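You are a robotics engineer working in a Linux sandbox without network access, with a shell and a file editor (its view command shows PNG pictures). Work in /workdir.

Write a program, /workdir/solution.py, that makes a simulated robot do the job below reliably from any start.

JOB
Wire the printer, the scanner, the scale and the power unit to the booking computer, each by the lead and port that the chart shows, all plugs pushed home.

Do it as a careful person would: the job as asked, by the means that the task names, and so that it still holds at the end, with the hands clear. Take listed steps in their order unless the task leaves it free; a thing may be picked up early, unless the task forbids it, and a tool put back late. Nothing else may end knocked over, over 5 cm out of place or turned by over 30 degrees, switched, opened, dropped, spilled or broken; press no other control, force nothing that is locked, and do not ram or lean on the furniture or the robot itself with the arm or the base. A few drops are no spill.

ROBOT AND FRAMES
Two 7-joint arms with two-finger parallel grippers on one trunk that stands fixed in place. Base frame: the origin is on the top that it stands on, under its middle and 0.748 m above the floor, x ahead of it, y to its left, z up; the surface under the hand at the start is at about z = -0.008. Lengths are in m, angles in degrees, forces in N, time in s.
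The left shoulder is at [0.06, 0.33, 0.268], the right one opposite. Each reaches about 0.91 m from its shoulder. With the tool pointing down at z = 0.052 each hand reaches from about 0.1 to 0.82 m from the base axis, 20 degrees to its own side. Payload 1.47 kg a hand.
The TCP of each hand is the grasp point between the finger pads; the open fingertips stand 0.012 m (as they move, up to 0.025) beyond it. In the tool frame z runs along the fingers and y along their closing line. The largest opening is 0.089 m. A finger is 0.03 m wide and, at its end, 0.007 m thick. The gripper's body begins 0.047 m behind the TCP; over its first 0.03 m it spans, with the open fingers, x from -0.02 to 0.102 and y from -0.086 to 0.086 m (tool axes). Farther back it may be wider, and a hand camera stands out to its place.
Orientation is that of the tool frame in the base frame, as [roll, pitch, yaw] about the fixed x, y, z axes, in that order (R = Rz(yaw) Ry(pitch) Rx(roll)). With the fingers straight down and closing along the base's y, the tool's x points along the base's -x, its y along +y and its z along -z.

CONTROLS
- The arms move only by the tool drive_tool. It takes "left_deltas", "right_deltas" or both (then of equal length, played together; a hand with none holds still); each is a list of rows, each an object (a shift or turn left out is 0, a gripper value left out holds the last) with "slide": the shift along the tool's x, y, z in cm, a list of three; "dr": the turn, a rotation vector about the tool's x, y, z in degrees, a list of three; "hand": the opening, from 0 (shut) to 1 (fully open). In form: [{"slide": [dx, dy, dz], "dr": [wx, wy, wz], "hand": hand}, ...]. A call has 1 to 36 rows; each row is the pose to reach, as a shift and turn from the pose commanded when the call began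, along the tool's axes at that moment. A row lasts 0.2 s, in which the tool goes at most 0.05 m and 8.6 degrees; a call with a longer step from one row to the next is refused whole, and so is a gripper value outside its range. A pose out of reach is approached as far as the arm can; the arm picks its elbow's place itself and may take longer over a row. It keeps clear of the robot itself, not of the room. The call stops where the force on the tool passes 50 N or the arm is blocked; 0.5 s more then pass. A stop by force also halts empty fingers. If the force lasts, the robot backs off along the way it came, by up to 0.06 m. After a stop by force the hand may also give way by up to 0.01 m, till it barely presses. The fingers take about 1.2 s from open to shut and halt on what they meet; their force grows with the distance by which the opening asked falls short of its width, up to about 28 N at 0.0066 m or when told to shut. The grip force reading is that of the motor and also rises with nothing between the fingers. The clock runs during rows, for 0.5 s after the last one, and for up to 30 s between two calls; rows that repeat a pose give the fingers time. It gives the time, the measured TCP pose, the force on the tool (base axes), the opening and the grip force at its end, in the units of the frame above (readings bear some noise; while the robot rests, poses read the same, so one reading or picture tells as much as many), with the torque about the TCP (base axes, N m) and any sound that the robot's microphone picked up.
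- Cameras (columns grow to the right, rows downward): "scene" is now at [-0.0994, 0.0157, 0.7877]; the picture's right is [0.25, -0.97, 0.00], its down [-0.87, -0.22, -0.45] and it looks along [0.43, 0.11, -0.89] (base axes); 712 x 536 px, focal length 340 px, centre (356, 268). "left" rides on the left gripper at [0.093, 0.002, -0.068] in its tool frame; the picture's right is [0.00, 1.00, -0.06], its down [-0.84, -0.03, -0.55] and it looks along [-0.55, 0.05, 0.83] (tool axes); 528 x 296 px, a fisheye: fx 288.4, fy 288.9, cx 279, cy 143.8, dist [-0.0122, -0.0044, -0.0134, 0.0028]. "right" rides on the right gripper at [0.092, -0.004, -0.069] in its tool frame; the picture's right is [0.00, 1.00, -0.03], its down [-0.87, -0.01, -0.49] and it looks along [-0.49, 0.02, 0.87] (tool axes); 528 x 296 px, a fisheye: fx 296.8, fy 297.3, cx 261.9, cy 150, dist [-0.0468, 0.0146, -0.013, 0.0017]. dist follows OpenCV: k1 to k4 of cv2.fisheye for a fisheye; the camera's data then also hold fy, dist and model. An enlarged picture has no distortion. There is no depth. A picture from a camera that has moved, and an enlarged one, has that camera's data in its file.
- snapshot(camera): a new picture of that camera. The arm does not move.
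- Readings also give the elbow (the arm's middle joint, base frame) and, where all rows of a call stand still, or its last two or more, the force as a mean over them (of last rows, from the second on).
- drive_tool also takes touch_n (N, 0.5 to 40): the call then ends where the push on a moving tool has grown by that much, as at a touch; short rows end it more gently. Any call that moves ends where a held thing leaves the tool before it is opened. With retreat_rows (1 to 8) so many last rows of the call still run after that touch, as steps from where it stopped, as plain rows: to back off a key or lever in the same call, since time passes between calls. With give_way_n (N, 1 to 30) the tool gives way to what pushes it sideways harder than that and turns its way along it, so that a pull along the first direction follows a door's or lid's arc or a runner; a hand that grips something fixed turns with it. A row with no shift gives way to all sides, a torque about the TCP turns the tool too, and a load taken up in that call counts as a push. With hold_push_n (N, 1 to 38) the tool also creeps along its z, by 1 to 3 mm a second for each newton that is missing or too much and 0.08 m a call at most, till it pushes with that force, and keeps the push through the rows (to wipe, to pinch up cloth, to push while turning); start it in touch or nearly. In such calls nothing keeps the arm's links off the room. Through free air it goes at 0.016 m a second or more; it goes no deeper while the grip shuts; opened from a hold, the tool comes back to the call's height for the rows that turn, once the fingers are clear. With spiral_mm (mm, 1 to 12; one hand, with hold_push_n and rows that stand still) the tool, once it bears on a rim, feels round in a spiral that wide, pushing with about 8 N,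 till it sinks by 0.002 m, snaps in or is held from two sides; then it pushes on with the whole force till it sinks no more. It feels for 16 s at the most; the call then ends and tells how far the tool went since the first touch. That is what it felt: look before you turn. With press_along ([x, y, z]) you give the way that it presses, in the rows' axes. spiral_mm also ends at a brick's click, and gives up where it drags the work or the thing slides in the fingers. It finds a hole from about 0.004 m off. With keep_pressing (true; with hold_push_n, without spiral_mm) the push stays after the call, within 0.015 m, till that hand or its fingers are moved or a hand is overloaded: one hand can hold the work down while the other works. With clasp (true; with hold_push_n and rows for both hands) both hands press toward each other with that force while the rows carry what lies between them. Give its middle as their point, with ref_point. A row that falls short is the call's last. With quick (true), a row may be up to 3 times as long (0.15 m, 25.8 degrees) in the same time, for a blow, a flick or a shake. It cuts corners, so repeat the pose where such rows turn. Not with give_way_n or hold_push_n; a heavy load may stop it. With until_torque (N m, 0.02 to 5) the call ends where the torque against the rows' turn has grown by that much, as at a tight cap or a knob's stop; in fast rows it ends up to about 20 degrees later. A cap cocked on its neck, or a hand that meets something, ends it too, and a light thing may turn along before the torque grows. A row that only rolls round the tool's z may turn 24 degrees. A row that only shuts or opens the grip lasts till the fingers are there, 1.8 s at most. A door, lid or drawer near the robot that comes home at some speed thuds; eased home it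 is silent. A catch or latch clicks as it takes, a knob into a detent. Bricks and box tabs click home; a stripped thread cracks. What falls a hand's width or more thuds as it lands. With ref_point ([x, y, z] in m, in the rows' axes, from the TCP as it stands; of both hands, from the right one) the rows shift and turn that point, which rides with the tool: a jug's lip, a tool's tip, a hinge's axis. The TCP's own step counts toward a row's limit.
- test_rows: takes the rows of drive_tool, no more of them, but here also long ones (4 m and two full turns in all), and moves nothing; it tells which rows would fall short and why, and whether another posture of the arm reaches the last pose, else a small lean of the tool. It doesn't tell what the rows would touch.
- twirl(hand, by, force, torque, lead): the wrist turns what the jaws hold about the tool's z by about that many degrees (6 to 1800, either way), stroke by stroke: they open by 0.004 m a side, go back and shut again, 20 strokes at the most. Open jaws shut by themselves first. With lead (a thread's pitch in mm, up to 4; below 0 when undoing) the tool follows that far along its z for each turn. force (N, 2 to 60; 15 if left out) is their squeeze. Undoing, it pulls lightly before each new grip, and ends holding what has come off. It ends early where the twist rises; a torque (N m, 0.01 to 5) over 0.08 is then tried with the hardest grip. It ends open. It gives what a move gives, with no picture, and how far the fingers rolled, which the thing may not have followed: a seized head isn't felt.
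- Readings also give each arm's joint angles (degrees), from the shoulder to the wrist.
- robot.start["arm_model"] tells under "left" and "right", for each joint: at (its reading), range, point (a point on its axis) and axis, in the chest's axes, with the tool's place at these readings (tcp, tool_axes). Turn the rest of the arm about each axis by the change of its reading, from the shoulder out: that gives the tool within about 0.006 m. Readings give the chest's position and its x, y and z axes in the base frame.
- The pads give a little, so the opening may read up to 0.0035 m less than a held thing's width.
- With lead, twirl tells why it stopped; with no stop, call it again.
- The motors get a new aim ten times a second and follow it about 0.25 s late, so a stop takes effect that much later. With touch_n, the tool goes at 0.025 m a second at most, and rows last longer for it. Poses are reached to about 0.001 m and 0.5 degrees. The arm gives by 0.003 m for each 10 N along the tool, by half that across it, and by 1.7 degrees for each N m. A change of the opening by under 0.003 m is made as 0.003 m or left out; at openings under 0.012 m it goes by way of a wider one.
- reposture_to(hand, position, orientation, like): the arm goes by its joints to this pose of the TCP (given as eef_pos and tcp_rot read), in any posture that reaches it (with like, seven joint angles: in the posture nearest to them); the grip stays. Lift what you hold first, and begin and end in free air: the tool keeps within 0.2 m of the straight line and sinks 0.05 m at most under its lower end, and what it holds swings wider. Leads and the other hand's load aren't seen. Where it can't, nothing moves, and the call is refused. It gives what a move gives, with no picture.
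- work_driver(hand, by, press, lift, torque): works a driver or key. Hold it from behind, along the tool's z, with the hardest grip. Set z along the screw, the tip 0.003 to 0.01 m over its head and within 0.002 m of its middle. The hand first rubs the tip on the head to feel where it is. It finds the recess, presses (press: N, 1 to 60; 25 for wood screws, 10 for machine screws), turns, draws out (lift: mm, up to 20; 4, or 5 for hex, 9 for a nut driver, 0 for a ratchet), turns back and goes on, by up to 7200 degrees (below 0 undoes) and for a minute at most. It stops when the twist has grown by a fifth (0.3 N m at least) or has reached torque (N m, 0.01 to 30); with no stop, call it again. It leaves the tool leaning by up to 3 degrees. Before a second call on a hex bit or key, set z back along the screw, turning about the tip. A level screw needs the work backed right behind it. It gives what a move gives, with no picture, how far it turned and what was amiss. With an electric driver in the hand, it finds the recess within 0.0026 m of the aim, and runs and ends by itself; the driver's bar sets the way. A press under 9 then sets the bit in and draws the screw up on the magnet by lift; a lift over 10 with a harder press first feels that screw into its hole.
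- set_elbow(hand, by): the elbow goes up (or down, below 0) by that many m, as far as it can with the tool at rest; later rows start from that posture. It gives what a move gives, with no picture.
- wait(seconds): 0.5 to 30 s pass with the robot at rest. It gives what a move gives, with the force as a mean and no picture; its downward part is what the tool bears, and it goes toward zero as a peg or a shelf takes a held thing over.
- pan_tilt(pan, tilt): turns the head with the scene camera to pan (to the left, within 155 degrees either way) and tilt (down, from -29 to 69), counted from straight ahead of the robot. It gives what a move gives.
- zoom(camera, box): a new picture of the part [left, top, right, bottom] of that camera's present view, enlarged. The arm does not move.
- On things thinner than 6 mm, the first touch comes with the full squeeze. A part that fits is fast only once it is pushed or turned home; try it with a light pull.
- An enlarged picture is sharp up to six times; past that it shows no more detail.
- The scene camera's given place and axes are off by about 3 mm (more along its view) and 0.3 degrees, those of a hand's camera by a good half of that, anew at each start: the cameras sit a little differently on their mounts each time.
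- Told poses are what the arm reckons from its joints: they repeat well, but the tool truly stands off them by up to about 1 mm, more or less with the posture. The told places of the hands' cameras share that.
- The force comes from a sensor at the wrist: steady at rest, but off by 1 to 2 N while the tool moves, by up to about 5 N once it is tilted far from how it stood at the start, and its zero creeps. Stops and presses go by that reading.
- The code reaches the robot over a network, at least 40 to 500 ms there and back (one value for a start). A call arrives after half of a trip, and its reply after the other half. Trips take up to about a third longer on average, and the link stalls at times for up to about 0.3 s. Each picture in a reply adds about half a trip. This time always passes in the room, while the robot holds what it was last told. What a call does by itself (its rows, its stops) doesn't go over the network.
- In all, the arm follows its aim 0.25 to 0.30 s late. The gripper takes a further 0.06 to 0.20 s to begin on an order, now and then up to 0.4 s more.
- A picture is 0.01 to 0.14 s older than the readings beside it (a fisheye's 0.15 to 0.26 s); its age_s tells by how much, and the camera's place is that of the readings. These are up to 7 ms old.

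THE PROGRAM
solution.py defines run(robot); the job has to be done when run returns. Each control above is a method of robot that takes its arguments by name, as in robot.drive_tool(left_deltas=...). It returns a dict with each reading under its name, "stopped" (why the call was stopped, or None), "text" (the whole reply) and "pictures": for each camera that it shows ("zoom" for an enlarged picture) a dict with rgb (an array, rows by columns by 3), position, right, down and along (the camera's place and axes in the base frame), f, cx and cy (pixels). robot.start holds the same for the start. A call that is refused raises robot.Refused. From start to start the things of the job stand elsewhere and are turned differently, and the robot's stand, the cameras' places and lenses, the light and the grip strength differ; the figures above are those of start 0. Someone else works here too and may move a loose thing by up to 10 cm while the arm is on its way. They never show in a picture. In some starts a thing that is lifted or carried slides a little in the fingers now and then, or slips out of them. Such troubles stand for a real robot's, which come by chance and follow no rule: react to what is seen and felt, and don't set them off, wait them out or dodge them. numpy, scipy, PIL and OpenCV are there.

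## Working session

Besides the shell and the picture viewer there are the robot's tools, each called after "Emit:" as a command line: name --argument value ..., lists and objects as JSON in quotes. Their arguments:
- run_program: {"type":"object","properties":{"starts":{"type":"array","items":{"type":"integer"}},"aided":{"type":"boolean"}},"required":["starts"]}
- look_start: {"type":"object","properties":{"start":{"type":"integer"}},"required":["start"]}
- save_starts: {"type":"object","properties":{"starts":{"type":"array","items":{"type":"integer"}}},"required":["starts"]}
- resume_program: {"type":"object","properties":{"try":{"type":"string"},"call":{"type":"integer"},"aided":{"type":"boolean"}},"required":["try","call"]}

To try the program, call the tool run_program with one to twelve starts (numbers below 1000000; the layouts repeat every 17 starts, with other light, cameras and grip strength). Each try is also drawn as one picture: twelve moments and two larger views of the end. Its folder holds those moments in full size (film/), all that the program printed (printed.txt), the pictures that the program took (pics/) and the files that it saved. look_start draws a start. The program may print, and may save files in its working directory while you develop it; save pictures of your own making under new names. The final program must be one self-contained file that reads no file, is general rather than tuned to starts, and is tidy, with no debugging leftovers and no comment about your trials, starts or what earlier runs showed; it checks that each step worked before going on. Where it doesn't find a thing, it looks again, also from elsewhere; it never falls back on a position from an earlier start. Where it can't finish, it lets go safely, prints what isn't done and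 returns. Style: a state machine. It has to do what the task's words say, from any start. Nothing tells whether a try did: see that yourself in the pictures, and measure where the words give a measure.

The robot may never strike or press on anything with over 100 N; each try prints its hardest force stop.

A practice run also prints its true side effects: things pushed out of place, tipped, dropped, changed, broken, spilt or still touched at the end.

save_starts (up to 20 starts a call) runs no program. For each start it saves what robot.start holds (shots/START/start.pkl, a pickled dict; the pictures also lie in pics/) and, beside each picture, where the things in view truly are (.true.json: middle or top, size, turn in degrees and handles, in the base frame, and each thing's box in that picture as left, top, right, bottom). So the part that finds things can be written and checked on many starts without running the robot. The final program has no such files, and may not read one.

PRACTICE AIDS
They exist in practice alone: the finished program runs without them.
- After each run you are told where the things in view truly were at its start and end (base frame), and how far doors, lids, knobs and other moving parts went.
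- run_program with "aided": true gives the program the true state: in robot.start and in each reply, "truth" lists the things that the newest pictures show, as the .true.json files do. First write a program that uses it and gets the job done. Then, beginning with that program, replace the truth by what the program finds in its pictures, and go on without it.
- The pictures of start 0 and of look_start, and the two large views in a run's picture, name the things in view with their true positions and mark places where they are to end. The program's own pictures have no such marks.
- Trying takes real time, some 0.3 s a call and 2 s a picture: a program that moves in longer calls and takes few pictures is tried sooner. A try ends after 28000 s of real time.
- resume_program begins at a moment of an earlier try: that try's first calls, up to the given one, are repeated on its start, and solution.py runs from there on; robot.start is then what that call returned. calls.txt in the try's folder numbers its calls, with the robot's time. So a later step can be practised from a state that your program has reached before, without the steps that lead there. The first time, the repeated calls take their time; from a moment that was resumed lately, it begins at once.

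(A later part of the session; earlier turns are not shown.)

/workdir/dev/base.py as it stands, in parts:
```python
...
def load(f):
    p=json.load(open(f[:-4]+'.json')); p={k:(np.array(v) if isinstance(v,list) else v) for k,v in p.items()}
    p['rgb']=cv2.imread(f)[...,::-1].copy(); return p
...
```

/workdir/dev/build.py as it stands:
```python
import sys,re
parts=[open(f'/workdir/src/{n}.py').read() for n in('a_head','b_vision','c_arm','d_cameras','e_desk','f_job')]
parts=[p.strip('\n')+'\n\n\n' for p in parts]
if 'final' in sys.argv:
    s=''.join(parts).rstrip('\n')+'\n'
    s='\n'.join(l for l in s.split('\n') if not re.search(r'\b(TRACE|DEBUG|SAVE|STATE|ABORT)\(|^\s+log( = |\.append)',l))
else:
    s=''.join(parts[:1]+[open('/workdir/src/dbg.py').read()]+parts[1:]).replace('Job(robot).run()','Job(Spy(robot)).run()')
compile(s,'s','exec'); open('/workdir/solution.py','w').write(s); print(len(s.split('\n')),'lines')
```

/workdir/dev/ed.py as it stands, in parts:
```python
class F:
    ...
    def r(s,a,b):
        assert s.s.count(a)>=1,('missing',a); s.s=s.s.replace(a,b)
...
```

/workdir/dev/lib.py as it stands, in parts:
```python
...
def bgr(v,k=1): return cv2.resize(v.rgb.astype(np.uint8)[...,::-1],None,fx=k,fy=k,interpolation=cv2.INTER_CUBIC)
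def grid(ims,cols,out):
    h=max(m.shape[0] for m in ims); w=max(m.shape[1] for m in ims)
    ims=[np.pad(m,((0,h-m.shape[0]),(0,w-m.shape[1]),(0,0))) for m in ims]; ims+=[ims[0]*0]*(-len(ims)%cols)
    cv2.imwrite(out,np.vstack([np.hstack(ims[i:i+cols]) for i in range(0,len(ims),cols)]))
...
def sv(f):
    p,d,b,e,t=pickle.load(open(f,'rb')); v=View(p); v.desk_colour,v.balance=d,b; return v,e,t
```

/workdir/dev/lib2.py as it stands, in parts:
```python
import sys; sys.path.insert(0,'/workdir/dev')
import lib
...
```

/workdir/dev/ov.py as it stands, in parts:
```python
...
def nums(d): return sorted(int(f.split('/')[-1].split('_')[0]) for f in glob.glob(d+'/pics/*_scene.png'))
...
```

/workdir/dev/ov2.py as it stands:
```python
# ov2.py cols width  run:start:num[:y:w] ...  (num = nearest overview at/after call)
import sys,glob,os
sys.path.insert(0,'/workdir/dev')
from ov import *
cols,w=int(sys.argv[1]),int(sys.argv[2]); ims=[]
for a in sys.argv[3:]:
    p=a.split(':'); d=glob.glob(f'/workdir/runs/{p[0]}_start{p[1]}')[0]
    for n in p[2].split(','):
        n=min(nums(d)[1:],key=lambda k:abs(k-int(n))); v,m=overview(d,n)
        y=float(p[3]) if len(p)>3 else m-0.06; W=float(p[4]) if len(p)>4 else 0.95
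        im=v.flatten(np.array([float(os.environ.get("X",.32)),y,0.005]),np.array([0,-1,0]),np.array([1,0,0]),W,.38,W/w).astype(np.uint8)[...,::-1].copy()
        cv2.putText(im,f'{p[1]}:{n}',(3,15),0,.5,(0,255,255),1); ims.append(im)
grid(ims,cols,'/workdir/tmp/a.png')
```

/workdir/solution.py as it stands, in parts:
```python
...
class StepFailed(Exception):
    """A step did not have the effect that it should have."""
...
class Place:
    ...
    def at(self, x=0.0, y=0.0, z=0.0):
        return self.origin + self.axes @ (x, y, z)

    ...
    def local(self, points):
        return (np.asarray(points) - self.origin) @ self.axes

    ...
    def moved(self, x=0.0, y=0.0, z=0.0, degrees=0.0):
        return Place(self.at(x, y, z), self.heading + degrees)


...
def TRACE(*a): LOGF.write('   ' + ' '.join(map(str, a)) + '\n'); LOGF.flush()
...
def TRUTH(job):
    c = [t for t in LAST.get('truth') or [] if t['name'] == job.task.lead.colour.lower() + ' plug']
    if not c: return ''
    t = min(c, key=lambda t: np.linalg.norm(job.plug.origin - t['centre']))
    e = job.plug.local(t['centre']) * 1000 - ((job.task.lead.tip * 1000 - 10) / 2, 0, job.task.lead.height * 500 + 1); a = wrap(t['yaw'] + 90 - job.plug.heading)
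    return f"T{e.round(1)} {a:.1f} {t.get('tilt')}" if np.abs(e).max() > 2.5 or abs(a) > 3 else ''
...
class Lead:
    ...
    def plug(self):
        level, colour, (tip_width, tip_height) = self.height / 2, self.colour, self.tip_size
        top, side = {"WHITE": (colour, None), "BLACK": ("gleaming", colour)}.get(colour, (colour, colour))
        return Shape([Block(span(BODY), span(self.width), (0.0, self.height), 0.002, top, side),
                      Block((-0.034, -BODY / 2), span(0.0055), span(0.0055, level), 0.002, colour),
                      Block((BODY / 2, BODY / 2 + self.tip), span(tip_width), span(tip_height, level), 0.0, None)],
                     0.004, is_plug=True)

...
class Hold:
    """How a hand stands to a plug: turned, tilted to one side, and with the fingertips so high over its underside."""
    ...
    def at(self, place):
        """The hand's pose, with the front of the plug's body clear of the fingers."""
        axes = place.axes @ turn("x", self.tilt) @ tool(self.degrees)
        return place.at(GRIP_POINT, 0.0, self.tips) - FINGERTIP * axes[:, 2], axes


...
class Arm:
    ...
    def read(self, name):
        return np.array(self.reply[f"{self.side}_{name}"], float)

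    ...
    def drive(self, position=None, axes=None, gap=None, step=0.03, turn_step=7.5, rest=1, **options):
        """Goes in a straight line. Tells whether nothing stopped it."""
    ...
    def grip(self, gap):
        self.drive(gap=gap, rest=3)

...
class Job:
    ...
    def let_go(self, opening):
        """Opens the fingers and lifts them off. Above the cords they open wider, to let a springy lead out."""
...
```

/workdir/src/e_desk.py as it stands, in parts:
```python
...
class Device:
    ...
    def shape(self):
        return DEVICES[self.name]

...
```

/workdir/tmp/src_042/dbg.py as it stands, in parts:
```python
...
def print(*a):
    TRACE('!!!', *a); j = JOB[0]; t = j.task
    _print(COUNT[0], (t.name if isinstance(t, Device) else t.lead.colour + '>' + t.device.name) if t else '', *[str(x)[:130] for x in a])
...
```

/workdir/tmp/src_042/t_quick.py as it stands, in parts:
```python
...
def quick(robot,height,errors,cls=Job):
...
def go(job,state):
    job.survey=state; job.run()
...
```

Emit:
run_program --starts '[3004,3006,3021,3023,3018,3012]' --aided true

```text
start 3004: the program ran to its end; ended at 1875 s after 899 calls; force stops 1, the hardest at 57 N; side effects: none; picture: runs/044_start3004/film.png
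truly, at the start (base frame, m): white lead middle [0.258, -0.17, -0.001]; white plug middle [0.297, 0.021, 0.001], turned -51.0 degrees; white plug middle [0.21, -0.362, 0.001], turned 130.0 degrees; orange lead middle [0.366, -0.164, -0.001]; orange plug middle [0.336, 0.04, 0.001], turned 12.0 degrees; orange plug middle [0.397, -0.36, 0.001], turned -155.0 degrees; yellow lead middle [0.391, -0.424, -0.001]; yellow plug middle [0.362, -0.225, 0.003], turned 3.0 degrees; yellow plug middle [0.364, -0.612, 0.003], turned 143.0 degrees; black lead middle [0.306, -0.368, -0.001]; black plug middle [0.297, -0.121, 0.002], turned 2.0 degrees; black plug middle [0.315, -0.614, 0.002], turned -178.0 degrees; desk scanner middle [0.432, -0.059, 0.079], turned -85.0 degrees; desk scale middle [0.494, -0.475, 0.031], turned -83.0 degrees; waybill printer middle [0.467, 0.077, 0.051], turned -83.0 degrees; booking computer middle [0.476, -0.251, 0.028], turned -86.0 degrees
truly, at the end (base frame, m): white lead middle [0.301, -0.044, 0.013]; white plug middle [0.403, 0.073, 0.032], turned -87.0 degrees; white plug middle [0.416, -0.163, 0.032], turned -87.0 degrees; orange lead middle [0.32, -0.162, 0.013]; orange plug middle [0.41, -0.061, 0.032], turned -87.0 degrees; orange plug middle [0.421, -0.255, 0.032], turned -87.0 degrees; yellow lead middle [0.333, -0.387, 0.014]; yellow plug middle [0.425, -0.301, 0.032], turned -88.0 degrees; yellow plug middle [0.435, -0.477, 0.032], turned -86.0 degrees; black lead middle [0.322, -0.485, 0.011]; black plug middle [0.426, -0.347, 0.031], turned -87.0 degrees; black plug middle [0.441, -0.613, 0.032], turned -87.0 degrees
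899  All plugs are home.

start 3006: the program ran to its end; ended at 2195 s after 1416 calls; force stops 0; side effects: none; picture: runs/044_start3006/film.png
truly, at the start (base frame, m): white lead middle [0.172, 0.155, -0.002]; white plug middle [0.188, 0.374, -0.001], turned 18.0 degrees; white plug middle [0.125, -0.057, -0.001], turned -156.0 degrees; orange lead middle [0.228, 0.104, -0.003]; orange plug middle [0.164, 0.305, -0.001], turned 18.0 degrees; orange plug middle [0.291, -0.098, -0.001], turned -162.0 degrees; yellow lead middle [0.384, -0.148, -0.003]; yellow plug middle [0.383, 0.056, 0.001], turned 0.0 degrees; yellow plug middle [0.386, -0.351, 0.001], turned -180.0 degrees; black lead middle [0.286, -0.12, -0.003]; black plug middle [0.315, 0.124, 0.0], turned 6.0 degrees; black plug middle [0.249, -0.362, 0.0], turned 162.0 degrees; desk scanner middle [0.454, 0.212, 0.077], turned -91.0 degrees; waybill printer middle [0.406, 0.382, 0.049], turned -53.0 degrees; desk scale middle [0.457, -0.202, 0.029], turned -89.0 degrees; booking computer middle [0.465, 0.02, 0.026], turned -88.0 degrees
truly, at the end (base frame, m): white lead middle [0.279, 0.23, 0.009]; white plug middle [0.383, 0.348, 0.029], turned -88.0 degrees; white plug middle [0.393, 0.109, 0.029], turned -88.0 degrees; orange lead middle [0.311, 0.072, 0.017]; orange plug middle [0.389, 0.209, 0.03], turned -86.0 degrees; orange plug middle [0.396, 0.016, 0.03], turned -86.0 degrees; yellow lead middle [0.312, -0.112, 0.014]; yellow plug middle [0.259, -0.107, 0.005], turned -152.0 degrees; yellow plug middle [0.407, -0.204, 0.03], turned -90.0 degrees; black lead middle [0.298, -0.218, 0.006]; black plug middle [0.4, -0.075, 0.029], turned -88.0 degrees; black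 plug middle [0.411, -0.355, 0.029], turned -88.0 degrees
484 ORANGE>SCANNER reel_in: the cord is not in the fingers by itself
785 ORANGE>COMPUTER aim_plug: the plug's tip does not meet the front where it should
958 YELLOW>COMPUTER fetch_plug: the cord has rolled the plug over
985 YELLOW>COMPUTER shift_plug: the left arm was stopped: stopped in row 11 (left hand): the force on the tool changed by as much as was asked; the co
1079 YELLOW>COMPUTER fetch_plug: the cord has rolled the plug over
1171 YELLOW>COMPUTER fetch_plug: the cord has rolled the plug over
1258 YELLOW>COMPUTER fetch_plug: the cord has rolled the plug over
1346 YELLOW>COMPUTER fetch_plug: the cord has rolled the plug over
1416 YELLOW>COMPUTER Not done: the YELLOW lead at the COMPUTER.

start 3021: the program ran to its end; ended at 1282 s after 813 calls; force stops 0; side effects: none; picture: runs/044_start3021/film.png
truly, at the start (base frame, m): white lead middle [0.258, -0.17, -0.001]; white plug middle [0.297, 0.021, 0.001], turned -51.0 degrees; white plug middle [0.21, -0.362, 0.001], turned 130.0 degrees; orange lead middle [0.366, -0.164, -0.001]; orange plug middle [0.336, 0.04, 0.001], turned 12.0 degrees; orange plug middle [0.397, -0.36, 0.001], turned -155.0 degrees; yellow lead middle [0.391, -0.424, -0.001]; yellow plug middle [0.362, -0.225, 0.003], turned 3.0 degrees; yellow plug middle [0.364, -0.612, 0.003], turned 143.0 degrees; black lead middle [0.306, -0.368, -0.001]; black plug middle [0.297, -0.121, 0.002], turned 2.0 degrees; black plug middle [0.315, -0.614, 0.002], turned -178.0 degrees; desk scanner middle [0.432, -0.059, 0.079], turned -85.0 degrees; waybill printer middle [0.467, 0.077, 0.051], turned -83.0 degrees; booking computer middle [0.476, -0.251, 0.028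], turned -86.0 degrees
truly, at the end (base frame, m): white lead middle [0.301, -0.044, 0.011]; white plug middle [0.403, 0.073, 0.032], turned -87.0 degrees; white plug middle [0.416, -0.163, 0.031], turned -88.0 degrees; orange lead middle [0.356, -0.187, 0.017]; orange plug middle [0.41, -0.063, 0.031], turned -87.0 degrees; orange plug middle [0.42, -0.254, 0.031], turned -89.0 degrees; yellow lead middle [0.331, -0.398, 0.015]; yellow plug middle [0.426, -0.3, 0.032], turned -87.0 degrees; yellow plug middle [0.436, -0.478, 0.032], turned -86.0 degrees; black lead middle [0.321, -0.482, 0.012]; black plug middle [0.426, -0.347, 0.032], turned -87.0 degrees; black plug middle [0.441, -0.613, 0.032], turned -87.0 degrees
580 YELLOW>COMPUTER shift_plug: the fingers do not get down beside the plug
813  All plugs are home.

start 3023: the program ran to its end; ended at 1646 s after 873 calls; force stops 0; side effects: none; picture: runs/044_start3023/film.png
truly, at the start (base frame, m): white lead middle [0.172, 0.155, -0.002]; white plug middle [0.188, 0.374, -0.001], turned 18.0 degrees; white plug middle [0.125, -0.057, -0.001], turned -156.0 degrees; orange lead middle [0.228, 0.104, -0.003]; orange plug middle [0.164, 0.305, -0.001], turned 18.0 degrees; orange plug middle [0.291, -0.098, -0.001], turned -162.0 degrees; yellow lead middle [0.384, -0.148, -0.003]; yellow plug middle [0.383, 0.056, 0.001], turned 0.0 degrees; yellow plug middle [0.386, -0.351, 0.001], turned -180.0 degrees; black lead middle [0.286, -0.12, -0.003]; black plug middle [0.315, 0.124, 0.0], turned 6.0 degrees; black plug middle [0.249, -0.362, 0.0], turned 162.0 degrees; desk scanner middle [0.454, 0.212, 0.077], turned -91.0 degrees; waybill printer middle [0.406, 0.382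, 0.049], turned -53.0 degrees; desk scale middle [0.457, -0.202, 0.029], turned -89.0 degrees; booking computer middle [0.465, 0.02, 0.026], turned -88.0 degrees
truly, at the end (base frame, m): white lead middle [0.279, 0.23, 0.011]; white plug middle [0.383, 0.347, 0.029], turned -87.0 degrees; white plug middle [0.392, 0.109, 0.029], turned -87.0 degrees; orange lead middle [0.29, 0.109, 0.01]; orange plug middle [0.389, 0.206, 0.029], turned -88.0 degrees; orange plug middle [0.396, 0.017, 0.029], turned -88.0 degrees; yellow lead middle [0.308, -0.114, 0.013]; yellow plug middle [0.4, -0.029, 0.03], turned -87.0 degrees; yellow plug middle [0.407, -0.205, 0.03], turned -88.0 degrees; black lead middle [0.296, -0.215, 0.009]; black plug middle [0.4, -0.075, 0.03], turned -88.0 degrees; black plug middle [0.411, -0.355, 0.029], turned -89.0 degrees
873  All plugs are home.

start 3018: the program ran to its end; ended at 1289 s after 779 calls; force stops 0; side effects: none; picture: runs/044_start3018/film.png
truly, at the start (base frame, m): white lead middle [0.282, 0.031, 0.003]; white plug middle [0.297, 0.246, 0.005], turned 26.0 degrees; white plug middle [0.267, -0.184, 0.005], turned -155.0 degrees; orange lead middle [0.353, 0.117, 0.003]; orange plug middle [0.387, 0.326, 0.005], turned -9.0 degrees; orange plug middle [0.319, -0.092, 0.005], turned 172.0 degrees; yellow lead middle [0.337, -0.094, 0.003]; yellow plug middle [0.393, 0.092, 0.007], turned -44.0 degrees; yellow plug middle [0.312, -0.295, 0.007], turned 169.0 degrees; black lead middle [0.202, -0.193, 0.003]; black plug middle [0.253, 0.033, 0.006], turned -42.0 degrees; black plug middle [0.274, -0.416, 0.006], turned -138.0 degrees; desk scanner middle [0.492, 0.192, 0.083], turned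 -111.0 degrees; desk scale middle [0.438, -0.23, 0.035], turned -101.0 degrees; waybill printer middle [0.507, 0.336, 0.055], turned -108.0 degrees; booking computer middle [0.473, -0.011, 0.032], turned -101.0 degrees
truly, at the end (base frame, m): white lead middle [0.333, 0.21, 0.017]; white plug middle [0.45, 0.32, 0.035], turned -96.0 degrees; white plug middle [0.424, 0.087, 0.036], turned -96.0 degrees; orange lead middle [0.326, 0.103, 0.017]; orange plug middle [0.435, 0.187, 0.036], turned -96.0 degrees; orange plug middle [0.415, -0.004, 0.035], turned -96.0 degrees; yellow lead middle [0.309, -0.154, 0.018]; yellow plug middle [0.412, -0.05, 0.036], turned -96.0 degrees; yellow plug middle [0.393, -0.227, 0.036], turned -96.0 degrees; black lead middle [0.279, -0.23, 0.016]; black plug middle [0.405, -0.096, 0.036], turned -96.0 degrees; black plug middle [0.376, -0.365, 0.036], turned -96.0 degrees
779  All plugs are home.

start 3012: the program ran to its end; ended at 1224 s after 788 calls; force stops 0; side effects: none; picture: runs/044_start3012/film.png
truly, at the start (base frame, m): white lead middle [0.275, 0.225, -0.007]; white plug middle [0.234, 0.429, -0.004], turned 48.0 degrees; white plug middle [0.286, 0.006, -0.004], turned -153.0 degrees; orange lead middle [0.235, 0.161, -0.007]; orange plug middle [0.216, 0.348, -0.004], turned 51.0 degrees; orange plug middle [0.237, -0.027, -0.004], turned -128.0 degrees; yellow lead middle [0.383, -0.001, -0.006]; yellow plug middle [0.375, 0.202, -0.003], turned 2.0 degrees; yellow plug middle [0.391, -0.204, -0.003], turned -178.0 degrees; black lead middle [0.324, -0.074, -0.006]; black plug middle [0.302, 0.171, -0.003], turned 5.0 degrees; black plug middle [0.347, -0.32, -0.003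], turned -175.0 degrees; desk scanner middle [0.475, 0.335, 0.073], turned -98.0 degrees; waybill printer middle [0.444, 0.48, 0.046], turned -94.0 degrees; desk scale middle [0.461, -0.087, 0.026], turned -93.0 degrees; booking computer middle [0.467, 0.134, 0.022], turned -85.0 degrees
truly, at the end (base frame, m): white lead middle [0.305, 0.347, 0.007]; white plug middle [0.41, 0.458, 0.026], turned -90.0 degrees; white plug middle [0.411, 0.226, 0.026], turned -90.0 degrees; orange lead middle [0.31, 0.245, 0.008]; orange plug middle [0.411, 0.334, 0.026], turned -90.0 degrees; orange plug middle [0.412, 0.134, 0.026], turned -90.0 degrees; yellow lead middle [0.314, -0.006, 0.009]; yellow plug middle [0.414, 0.088, 0.026], turned -90.0 degrees; yellow plug middle [0.415, -0.09, 0.026], turned -90.0 degrees; black lead middle [0.304, -0.099, 0.006]; black plug middle [0.413, 0.042, 0.026], turned -90.0 degrees; black plug middle [0.414, -0.24, 0.026], turned -90.0 degrees
788  All plugs are home.
```

```bash
cd /workdir && python dev/ov.py 044 3006; N=7000 python dev/lg.py 044 3006 440 1260
```

```text
[0, 4, 35, 105, 235, 276, 336, 402, 475, 535, 593, 663, 690, 749, 805, 850, 907, 963, 995, 1022, 1053, 1079, 1116, 1143, 1178, 1211, 1235, 1266, 1298, 1322, 1353, 1386, 1410, 1441]
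== 3006 (layout 14) 
467 O>SCANN: REEL R0 reel [0.234 0.094 -0.007] [0.068 -0.188 0] | cord gap 0.0 | !cord is not in fingers by itself | 
491 W>PRINT: L5 ahead 48 tips 1.0 | ok | 
547 O>SCANN: SEARCH L0 search 0.3 [(0.38, [0.16, 0.3])] | SHIFT R2 ref | R2 ref | R3 ref | R3 ref | L3f short:row 1: the arm would meet the robot's body; s | R3 ref | REEL R1 reel [0.237 0.088 -0.007] [0.083 -0.182 0] | cord gap 0.0035 | 
615 Y>COMPU: SHIFT REEL L0 reel [0.357 0.019 -0.007] [-0.074 -0.117 0] | cord gap 0.0031 | 
642 W>COMPU: R0 ok | 
700 O>SCANN: L1 ok | 
755 O>COMPU: R1 ahead 15 tips 1.3 | out -4.4 | !plug's tip does not meet front where it should | 
799 B>COMPU: L0 ok | 
855 O>COMPU: R0 ok | 
910 Y>COMPU: SHIFT R0 hold 56 (0, 14) [-115 -30] 32 | ahead 0.0 tips 5.2 | gap 0.014 | gap 0.014 | 
942 Y>COMPU: L0 ahead 52 tips 0.8 | gap 0.014 | !cord has rolled plug over | 
969 Y>COMPU: SHIFT L0 plug 0.49 [4 2] 1 T[-0.6 -1.1 1] 174.4 90 | hold 93 (0, 0) [-130 -30] 38 | ahead None tips 5.4 | gap 0.014 | !left arm was stopped: stopped in row 11 (left hand): force on tool cha | 986 STOP ft the tool; the comma | 
1000 Y>COMPU: REEL L0 reel [0.354 -0.116 -0.007] [-0.025 -0.092 0] | cord gap 0.0023 | 
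1026 Y>COMPU: L0 short:row 9: the arm would meet the robot's body; s | SHIFT L0 plug 0.47 [0 -3] 11 T[2.1 1 -0] -179.5 90 | hold 121 (0, 0) [-175 0] 56 | ahead 52 tips 4.5 | gap 0.0144 | DRAG 5 [2.9 1.7 0.4] | DRAG 6 [2.9 1.9 0.3] | gap 0.014 | 
1063 Y>COMPU: L1 posture left [150 3 -88 110 3 70 -12] [134 1 -71 110 1 70 -10] None | plug 0.62 [2 1] 0 T[-0.9 0.6 3] 179.6 90 | ahead 52 tips 1.4 | gap 0.014 | !cord has rolled plug over | 
1090 Y>COMPU: SEARCH R0 search -0.08 [(0.21, [0.29, -0.08])] | SHIFT R0 plug 0.48 [-0 0] 2 T[0 -0.3 4] 178.7 90 | hold 127 (0, 0) [-235 15] 232 | ahead None tips 7.6 | gap 0.014 | gap 0.014 | 
1125 Y>COMPU: L0 short:row 10: the arm would meet the robot's body;  | SHIFT L0 plug 0.61 [5 -2] -2 T[-0.1 0.8 3] 0.3 90 | hold 230 (0, 0) [-190 -45] 62 | gap 0.014 | DRAG 4 [1.9 2.3 0.3] | DRAG 5 [1.7 2 0.3] | gap 0.014 | 
1158 Y>COMPU: L1 plug 0.52 [2 1] 0 T[-0.2 -0.1 1] 177.2 90 | gap 0.014 | !cord has rolled plug over | 
1182 Y>COMPU: SHIFT R0 plug 0.52 [2 2] 0 T[-0.8 -1 1] 176.9 90 | hold 169 (0, 0) [-235 15] 232 | gap 0.014 | DRAG 4 [1.6 -0.4 0.2] | DRAG 5 [1.5 -0.5 0.2] | gap 0.014 | 
1213 Y>COMPU: L0 short:row 10: the arm would meet the robot's body;  | SHIFT L0 plug 0.53 [4 -3] -3 T[-1.3 1.9 3] 47.4 84 | hold 230 (0, 0) [-175 -45] 56 | gap 0.014 | gap 0.014 | 
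1245 Y>COMPU: L1 plug 0.58 [2 -0] -2 T[-0.9 1 2] 179.0 90 | gap 0.014 | !cord has rolled plug over |  1413 t2190
```

```bash
cd /workdir && python dev/ov2.py 4 400 044:3006:475,593,663,690,749,805,907,963,995,1022,1053,1079,1116,1178,1211,1298
```

```text
(no output)
```

View /workdir/tmp/a.png

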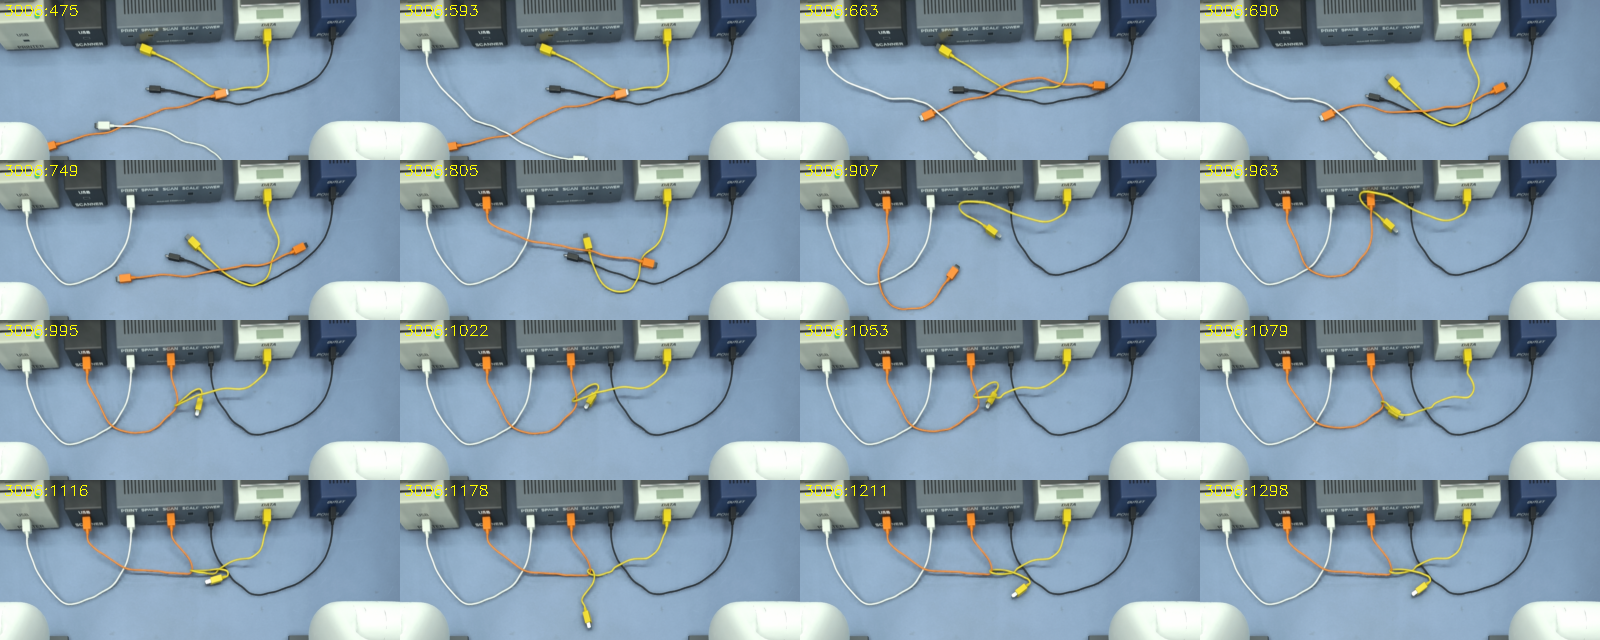

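```bash
cd /workdir && grep options runs/044_start3006/log.txt | head -12; grep options runs/044_start3023/log.txt; N=2500 python dev/lg.py 044 3023 300 900; python dev/ov2.py 3 530 044:3006:805,850,907 044:3023:$(python -c "
import sys;sys.path.insert(0,'dev')
from ov import nums
print(','.join(map(str,nums('runs/044_start3023')[-9:])))")
```

```text
   options WP3.0/0.00 WC21.8/0.48 OS4.0/0.30 OC14.5/0.61 YS0.2/0.56 YC10.1/0.52 BP3.7/0.51 BC13.6/0.47
   options WP3.0/0.00 WC22.5/0.48 OS4.0/0.30 OC14.5/0.61 YS0.5/0.61 YC10.1/0.43 BP3.1/0.51 BC13.6/0.47
   options WP3.0/0.00 WC23.4/0.48 OS4.0/0.30 OC14.5/0.59 YC10.1/0.42 BP0.7/0.51 BC13.6/0.47
   options WP3.0/0.00 WC19.8/0.48 OS4.0/0.30 OC14.5/0.57 YC10.8/0.42 BC14.0/0.50
   options WP2.4/0.61 WC21.8/0.60 OS1.9/0.27 OC15.6/0.59 YC10.8/0.45 BC13.9/0.50
   options WP2.4/0.61 WC21.9/0.59 OS2.7/0.25 OC15.7/0.59 YC10.8/0.42 BC13.9/0.51
   options WC12.5/0.54 OS4.7/0.29 OC14.5/0.58 YC10.8/0.44 BC13.9/0.50
   options WC12.7/0.50 OS12.8/0.44 OC14.5/0.53 YC12.7/0.56 BC16.4/0.47
   options WC11.1/0.49 OS12.7/0.43 OC12.1/0.62 YC16.1/0.55 BC16.3/0.52
   options OS2.3/0.53 OC12.1/0.62 YC16.1/0.53 BC16.3/0.52
   options OC14.1/0.52 YC19.5/0.39 BC16.4/0.49
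   options OC13.3/0.58 YC13.0/0.37 BC10.5/0.54
   options WP3.0/0.00 WC22.4/0.51 OS4.0/0.30 OC14.5/0.62 YS0.2/0.63 YC10.1/0.54 BP3.7/0.45 BC13.6/0.50
   options WP3.0/0.00 WC22.4/0.50 OS4.0/0.30 OC14.5/0.64 YS0.5/0.64 YC10.1/0.51 BP4.2/0.49 BC13.6/0.51
   options WP3.0/0.00 WC22.8/0.50 OS4.0/0.29 OC14.5/0.63 YC12.1/0.45 BP0.7/0.46 BC13.6/0.48
   options WP3.0/0.00 WC19.7/0.50 OS4.0/0.30 OC14.5/0.62 YC10.8/0.44 BC13.9/0.48
   options WP2.4/0.63 WC13.2/0.00 OS1.8/0.28 OC14.9/0.62 YC10.8/0.43 BC13.9/0.47
   options WP0.7/0.64 WC14.2/0.00 OS13.1/0.51 OC14.4/0.60 YC10.1/0.60 BC13.9/0.50
   options WC12.3/0.52 OS2.3/0.58 OC14.4/0.60 YC10.1/0.60 BC13.9/0.49
   options WC12.3/0.52 OC14.5/0.66 YC10.1/0.60 BC15.5/0.49
   options WC11.0/0.51 OC13.9/0.62 YC14.5/0.57 BC15.9/0.55
   options OC13.8/0.61 YC14.8/0.60 BC15.9/0.51
   options YC11.9/0.58 BC10.5/0.49
   options YC11.0/0.57
== 3023 (layout 14) 
304 B>POWER: R3f ok | 
367 W>PRINT: SEARCH L0 search 0.32 [(0.57, [0.19, 0.37])] | L2f short:row 1: the arm would meet the robot's body; s | SHIFT L2f short:row 1: the arm would meet the robot's body; s | L2f short:row 1: the arm would meet the robot's body; s | L2f short:row 1: the arm would meet the robot's body; s | L3f short:row 1: the arm would meet the robot's body; s | L3f short:row 1: the arm would meet the robot's body; s | R3 ref | REEL R3 reel [0.183 0.132 -0.007] [-0.04 -0.196 0] | cord gap 0.0036 | 
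429 O>SCANN: SEARCH L0 search 0.3 [(0.44, [0.17, 0.3])] | SHIFT R2 ref | R3 ref | R3 ref | R3 ref | L3f short:row 1: the arm would meet the robot's body; s | R3 ref | REEL R0 reel [0.231 0.09 -0.007] [0.067 -0.188 0] | cord gap 0.0036 | 
498 W>PRINT: L3 ok | 
554 O>SCANN: L1 out 2.4 | port 1.0 [0 -2.4 -0.2] | blk 0.3:13 | ok | 
617 Y>COMPU: SHIFT REEL L0 reel [0.36 0.021 -0.007] [-0.068 -0.114 0] | cord gap 0.0036 | 
644 W>COMPU: R0 ok | 
701 O>COMPU: R2 ahead None tips 4.1 | ok | 
757 B>COMPU: L0 port 1.0 [0 -2.6 -0.4] | ok | 
815 Y>COMPU: L0 port 1.0 [0 -2.4 -0.6] | ok | !!!! All plugs are home. |  873 t1643
```

View /workdir/tmp/a.png

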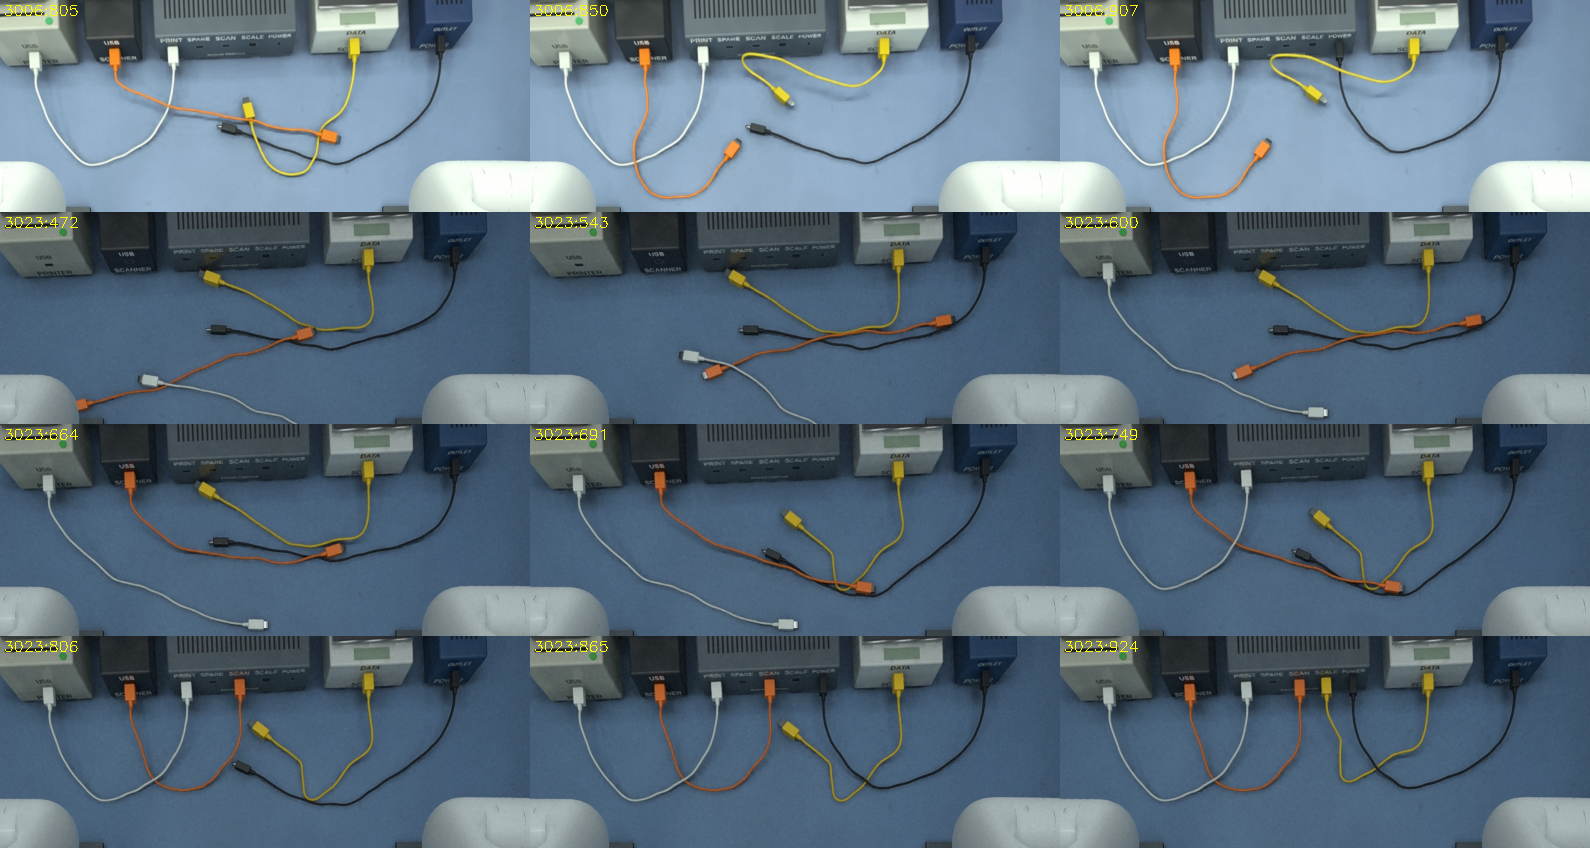

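```bash
cd /workdir && cat > tmp/t38.py <<'EOF'
import sys,time; sys.path.insert(0,'/workdir/dev')
from lib2 import *
ims=[]
for f in sorted(glob.glob('/workdir/runs/044_start3006/*_held.pkl')+glob.glob('/workdir/runs/044_start3006/*_plug.pkl')+glob.glob('/workdir/runs/044_start3006/*_aim.pkl')):
    w,e,T=sv(f)
    if not any(isinstance(x,str) and x=='YELLOW' for x in e): continue
    im=bgr(w); h=im.shape[0]; r=h//(6 if 'plug' in f else 3); im=cv2.resize(im[h//2-r:h//2+r,h//2-r:h//2+r],(260,260),interpolation=cv2.INTER_CUBIC); cv2.putText(im,f[-13:],(2,12),0,.5,(0,0,255),1); ims.append(im)
print([t for t in T if t['name']=='yellow plug'][0])
grid(ims[:12],6,'/workdir/tmp/a.png')
EOF
python tmp/t38.py
```

```text
{'name': 'yellow plug', 'centre': [0.182, -0.022, 0.005], 'size': [0.017, 0.014, 0.051], 'yaw': -167.0, 'tilt': 78, 'foot_top_z': [-0.009, 0.019]}
```

View /workdir/tmp/a.png

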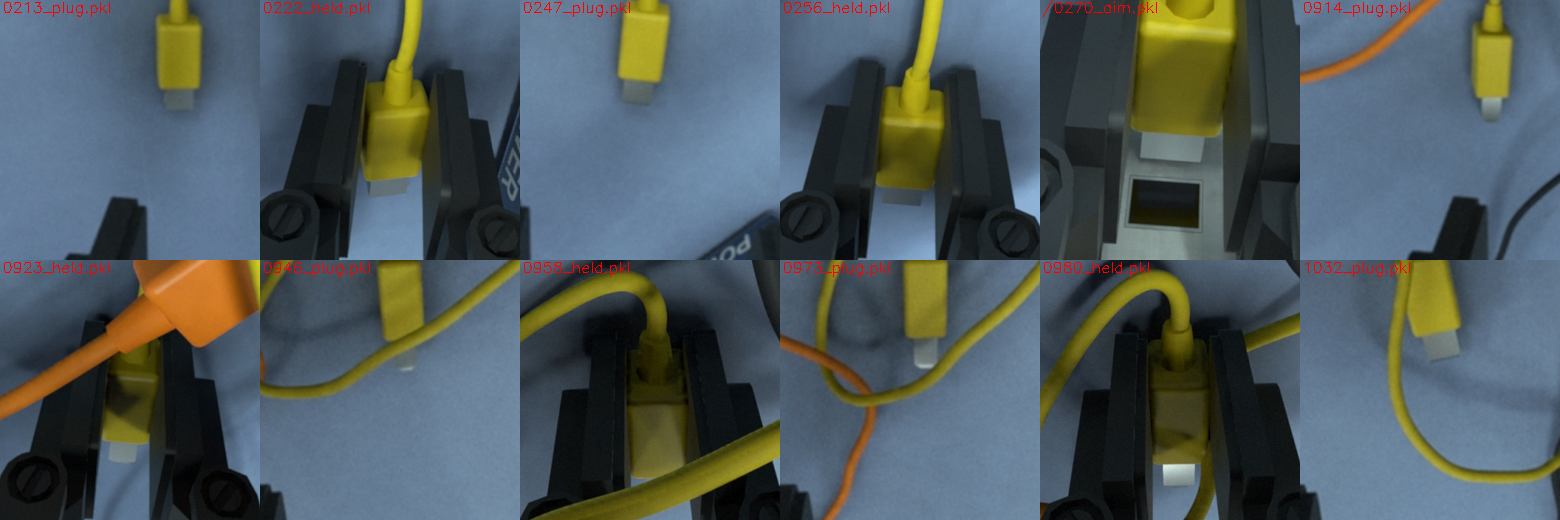

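```bash
cd /workdir && cat > tmp/e9.py <<'EOF'
import sys; sys.path.insert(0,'/workdir/dev')
from ed import F
with F('e_desk') as f:
    f.r('''    kinked: bool = False     # the cord has rolled its plug over
''','''    tipped: bool = False     # its plug stood on its side and was brushed over
    kinked: bool = False     # the cord has rolled its plug over all the same
''')
with F('f_job') as f:
    f.r('''            port.kinked, port.awkward = True, False
            raise StepFailed("the cord has rolled the plug over")
''','''            return self.tip_plug
''')
    f.r('''    # ------------------------------------------------------------ states: plugging in
''','''    def tip_plug(self):
        """Brushes to and fro over a plug that stands on its side. It falls the way in which its cord twists it."""
        port, arm, lead = self.task, self.arm, self.task.lead
        port.kinked, port.tipped, port.awkward = port.tipped, not port.tipped, False
        if port.kinked:
            raise StepFailed("the cord has rolled the plug over")
        arm.grip(lead.opening)
        for y in (0.0, 0.02, -0.02, 0.0):
            arm.drive(*Hold(tips=lead.height + 0.0006).at(self.plug.moved(y=y)), touch_n=6)
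            TRACE("tip", y, (self.plug.local(arm.position) * 1000).round(1), arm.force, TRUTH(self) if self.robot.snapshot(camera=arm.side) else 0)
        self.let_go(lead.opening)
        return self.choose

    # ------------------------------------------------------------ states: plugging in
''')
EOF
python tmp/e9.py; grep -n "calibrate\|desk \|seated" runs/044_start3006/log.txt | head -5; grep -n "^11[4-7]" runs/044_start3006/log.txt; cat src/t_common.py | head -20; tail -25 runs/034_start28/solution.py
```

```text
5:7 t7 feel_desk 
7:   calibrate left 0.82 [-0.  -2.8  3.8]
9:   calibrate right 0.83 [-0.   0.3  0.5]
10:   desk [-0.007  -0.0069]
18:   seated COMPUTER [0. 0. 0.] 2.22
345:1151 t1806 choose 
347:1158 t1811 approach_plug YELLOW>COMPUTER
350:1162 t1819 fetch_plug YELLOW>COMPUTER
354:1171 t1832 recover YELLOW>COMPUTER
355:1175 t1838 choose 
class T:
    def __init__(s,robot):
        s.robot=robot; s.arms=[Arm(robot,h) for h in('left','right')]
        for a in s.arms: a.park()
    def begin(s,route,arms=None,flip=None):
        route=[(np.array([*route[0][0][:2],max(TRAVEL_HEIGHT,route[0][0][2])]),route[0][1])]+route
        c=[(a.linkage.route_strain(q,route),i,q) for i,a in enumerate(s.arms) if arms is None or a.side in arms for q in a.linkage.postures(*route[0]) if flip is None or (q[5]<0)==flip]
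        for cost,i,q in sorted(c,key=lambda t:t[0])[:4]:
            if cost==np.inf: break
            a=s.arms[i]; s.arms[1-i].park(); print('cost',round(cost,2))
            if a.take_posture(q) and a.can_follow(route[1:]): return a
        raise StepFailed('no posture')
    def snap(s,a,name):
        r=s.robot.snapshot(camera=a if isinstance(a,str) else a.side); pickle.dump(r,open(name+'.pkl','wb')); return r
    def zoom(s,a,P,k,name):
        v=s.robot.start['pictures'][a.side]; p0=np.array(s.robot.start[a.side+'_eef_pos']); R0=Rotation.from_euler('xyz',s.robot.start[a.side+'_tcp_rot'],degrees=True).as_matrix()
        p,R=a.pose; Q=p0+R0@R.T@(P-p)-v['position']; x,y,z=Q@v['right'],Q@v['down'],Q@v['along']; r=np.hypot(x,y); d=np.arctan2(r,z)/r
        u,w=v['cx']+v['f']*x*d,v['cy']+v['f']*y*d; h=264/k; u=np.clip(u,h,528-h); w=np.clip(w,h,296-h)
        r=s.robot.zoom(camera=a.side,box=[int(u-h),int(w-h),int(u+h),int(w+h)]); pickle.dump(r,open(name+'.pkl','wb')); return r
    job.survey=state; job.run()
def loose(job,colour):
    t=[t for t in job.robot.snapshot(camera=job.arm.side)['truth'] if t['name']==colour.lower()+' plug']
    return [(x['centre'],x['yaw'],round(1000*np.ptp(x['foot_top_z']))) for x in t if x['centre'][0]<0.385]
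def run(robot):
    job=quick(robot,-0.008,[(0,-2.1,2.6),(0,.4,2.1),(-13.5,-2)]); desk=job.desk
    port=next(p for p in desk.ports if not p.filled); lead=port.lead
    for t0,t1,tips in ((25,-28,0.0095),(-25,28,0.0095),(30,-25,0.011),(-30,25,0.011)):
      try:
        job.look_from_above(); job.task=port
        job.plug=desk.plug_for(port,desk.loose_plugs(desk.view,lead))[1]
        job.begin([[Hold(0,t,0.01).at(job.plug) for t in (0,t0,t1)]]); job.look_at_plug(); arm=job.arm
        _print('lies',loose(job,'yellow'))
        job.pick(STRAIGHT); g=arm.gap
        if job.holds_squarely(0.0005): job.let_go(0.026); break
        if g<lead.width:
            def pose(t,lift=0): return Hold(0,t,tips+lift).at(job.plug)
            arm.grip(0.024); arm.move(*pose(t0),turn_step=4,rest=2,touch_n=10); arm.grip(0); a=arm.gap,(arm.position-pose(t0)[0]).round(4),loose(job,'yellow'); SAVE('a',job.cameras.close_up(arm,job.plug.at(0,0,.01),130))
            arm.move(*pose(t0,.005)); arm.move(*pose(t1,.005),turn_step=4,rest=2); _print(t0,g,*a,arm.gap); SAVE('b',job.cameras.close_up(arm,job.plug.at(0,0,.01),130))
            job.press_flat(); _print(' ',loose(job,'yellow')); SAVE('c',job.cameras.close_up(arm,job.plug.at(0,0,.01),130))
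            arm.move(*pose(0,.003),turn_step=4,rest=2); job.press_flat()
        else: job.square_grip()
        _print('  end',arm.gap,job.hold.tips,loose(job,'yellow')); SAVE('d',job.cameras.close_up(arm,job.plug.at(0,0,.01),130))
        job.let_go(0.026)
      except StepFailed as e: _print(e); job.let_go(0.03)
```

```bash
cd /workdir && python dev/build.py && python - <<'EOF'
import pickle,numpy as np
r=pickle.load(open('tmp/ov_041_start3006.pkl','rb'))[8]; print(r[3]['COMPUTER'])
import glob
f=sorted(glob.glob('runs/044_start3006/*_aim.pkl'))[-1]; e=pickle.load(open(f,'rb'))[3]; o,h=e[1],e[2]; c=o+0.055*np.array([np.cos(np.radians(h)),np.sin(np.radians(h)),0]); print(e[3],c,h)
err=((c-r[3]['COMPUTER'][0])[:2]*1000).round(1).tolist(); print(err)
s=open('solution.py').read(); s=s[:s.rindex('def run(robot):')]+open('src/t_quick.py').read()+f'''
def run(robot):
    job=quick(robot,-0.007,[(0,-2.8,3.8),(0,.3,.5),{err}]); go(job,job.choose)
'''
open('solution.py','w').write(s)
EOF
```

```text
1956 lines
(array([ 0.46552941,  0.02112195, -0.006725  ]), np.float64(2.8606975351324713))
ORANGE [0.46625406 0.02019447 0.02905   ] 2.218585863839934
[0.7, -0.9]
```

Emit:
resume_program --try "044_start3006" --call 1175 --aided true

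```text
start 3006: the program ran to its end; ended at 3941 s after 1318 calls; force stops 0; side effects: none; picture: runs/045_start3006/film.png
truly, at the start (base frame, m): white lead middle [0.172, 0.155, -0.002]; white plug middle [0.188, 0.374, -0.001], turned 18.0 degrees; white plug middle [0.125, -0.057, -0.001], turned -156.0 degrees; orange lead middle [0.228, 0.104, -0.003]; orange plug middle [0.164, 0.305, -0.001], turned 18.0 degrees; orange plug middle [0.291, -0.098, -0.001], turned -162.0 degrees; yellow lead middle [0.384, -0.148, -0.003]; yellow plug middle [0.383, 0.056, 0.001], turned 0.0 degrees; yellow plug middle [0.386, -0.351, 0.001], turned -180.0 degrees; black lead middle [0.286, -0.12, -0.003]; black plug middle [0.315, 0.124, 0.0], turned 6.0 degrees; black plug middle [0.249, -0.362, 0.0], turned 162.0 degrees; desk scanner middle [0.454, 0.212, 0.077], turned -91.0 degrees; waybill printer middle [0.406, 0.382, 0.049], turned -53.0 degrees; desk scale middle [0.457, -0.202, 0.029], turned -89.0 degrees; booking computer middle [0.465, 0.02, 0.026], turned -88.0 degrees
truly, at the end (base frame, m): white lead middle [0.281, 0.225, 0.009]; white plug middle [0.383, 0.349, 0.029], turned -88.0 degrees; white plug middle [0.393, 0.108, 0.029], turned -86.0 degrees; orange lead middle [0.206, 0.136, 0.002]; orange plug middle [0.302, 0.26, 0.003], turned -165.0 degrees; orange plug middle [0.079, 0.211, 0.003], turned -146.0 degrees; yellow lead middle [0.301, -0.109, 0.012]; yellow plug middle [0.4, -0.029, 0.03], turned -88.0 degrees; yellow plug middle [0.407, -0.188, 0.03], turned -88.0 degrees; black lead middle [0.367, -0.109, 0.007]; black plug middle [0.4, -0.075, 0.03], turned -88.0 degrees; black plug middle [0.385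, -0.239, 0.029], turned 175.0 degrees
33 ORANGE>SCANNER fetch_plug: the left arm was stopped: stopped in row 12 (left hand): the force on the tool changed by as much as was asked; the co
401 BLACK>COMPUTER press_home: there is no plug in the port
421 ORANGE>SCANNER reel_in: neither the ORANGE plug nor its cord can be got at
442 ORANGE>SCANNER reel_in: neither the ORANGE plug nor its cord can be got at
463 ORANGE>SCANNER reel_in: neither the ORANGE plug nor its cord can be got at
866 ORANGE>COMPUTER tip_plug: the cord has rolled the plug over
966 ORANGE>COMPUTER tip_plug: the cord has rolled the plug over
1047 ORANGE>COMPUTER reel_in: neither the ORANGE plug nor its cord can be got at
1068 ORANGE>COMPUTER reel_in: neither the ORANGE plug nor its cord can be got at
1145 ORANGE>SCANNER tip_plug: the cord has rolled the plug over
1308 ORANGE>SCANNER tip_plug: the cord has rolled the plug over
1315 ORANGE>SCANNER Not done: the ORANGE lead at the SCANNER, the ORANGE lead at the COMPUTER.
```

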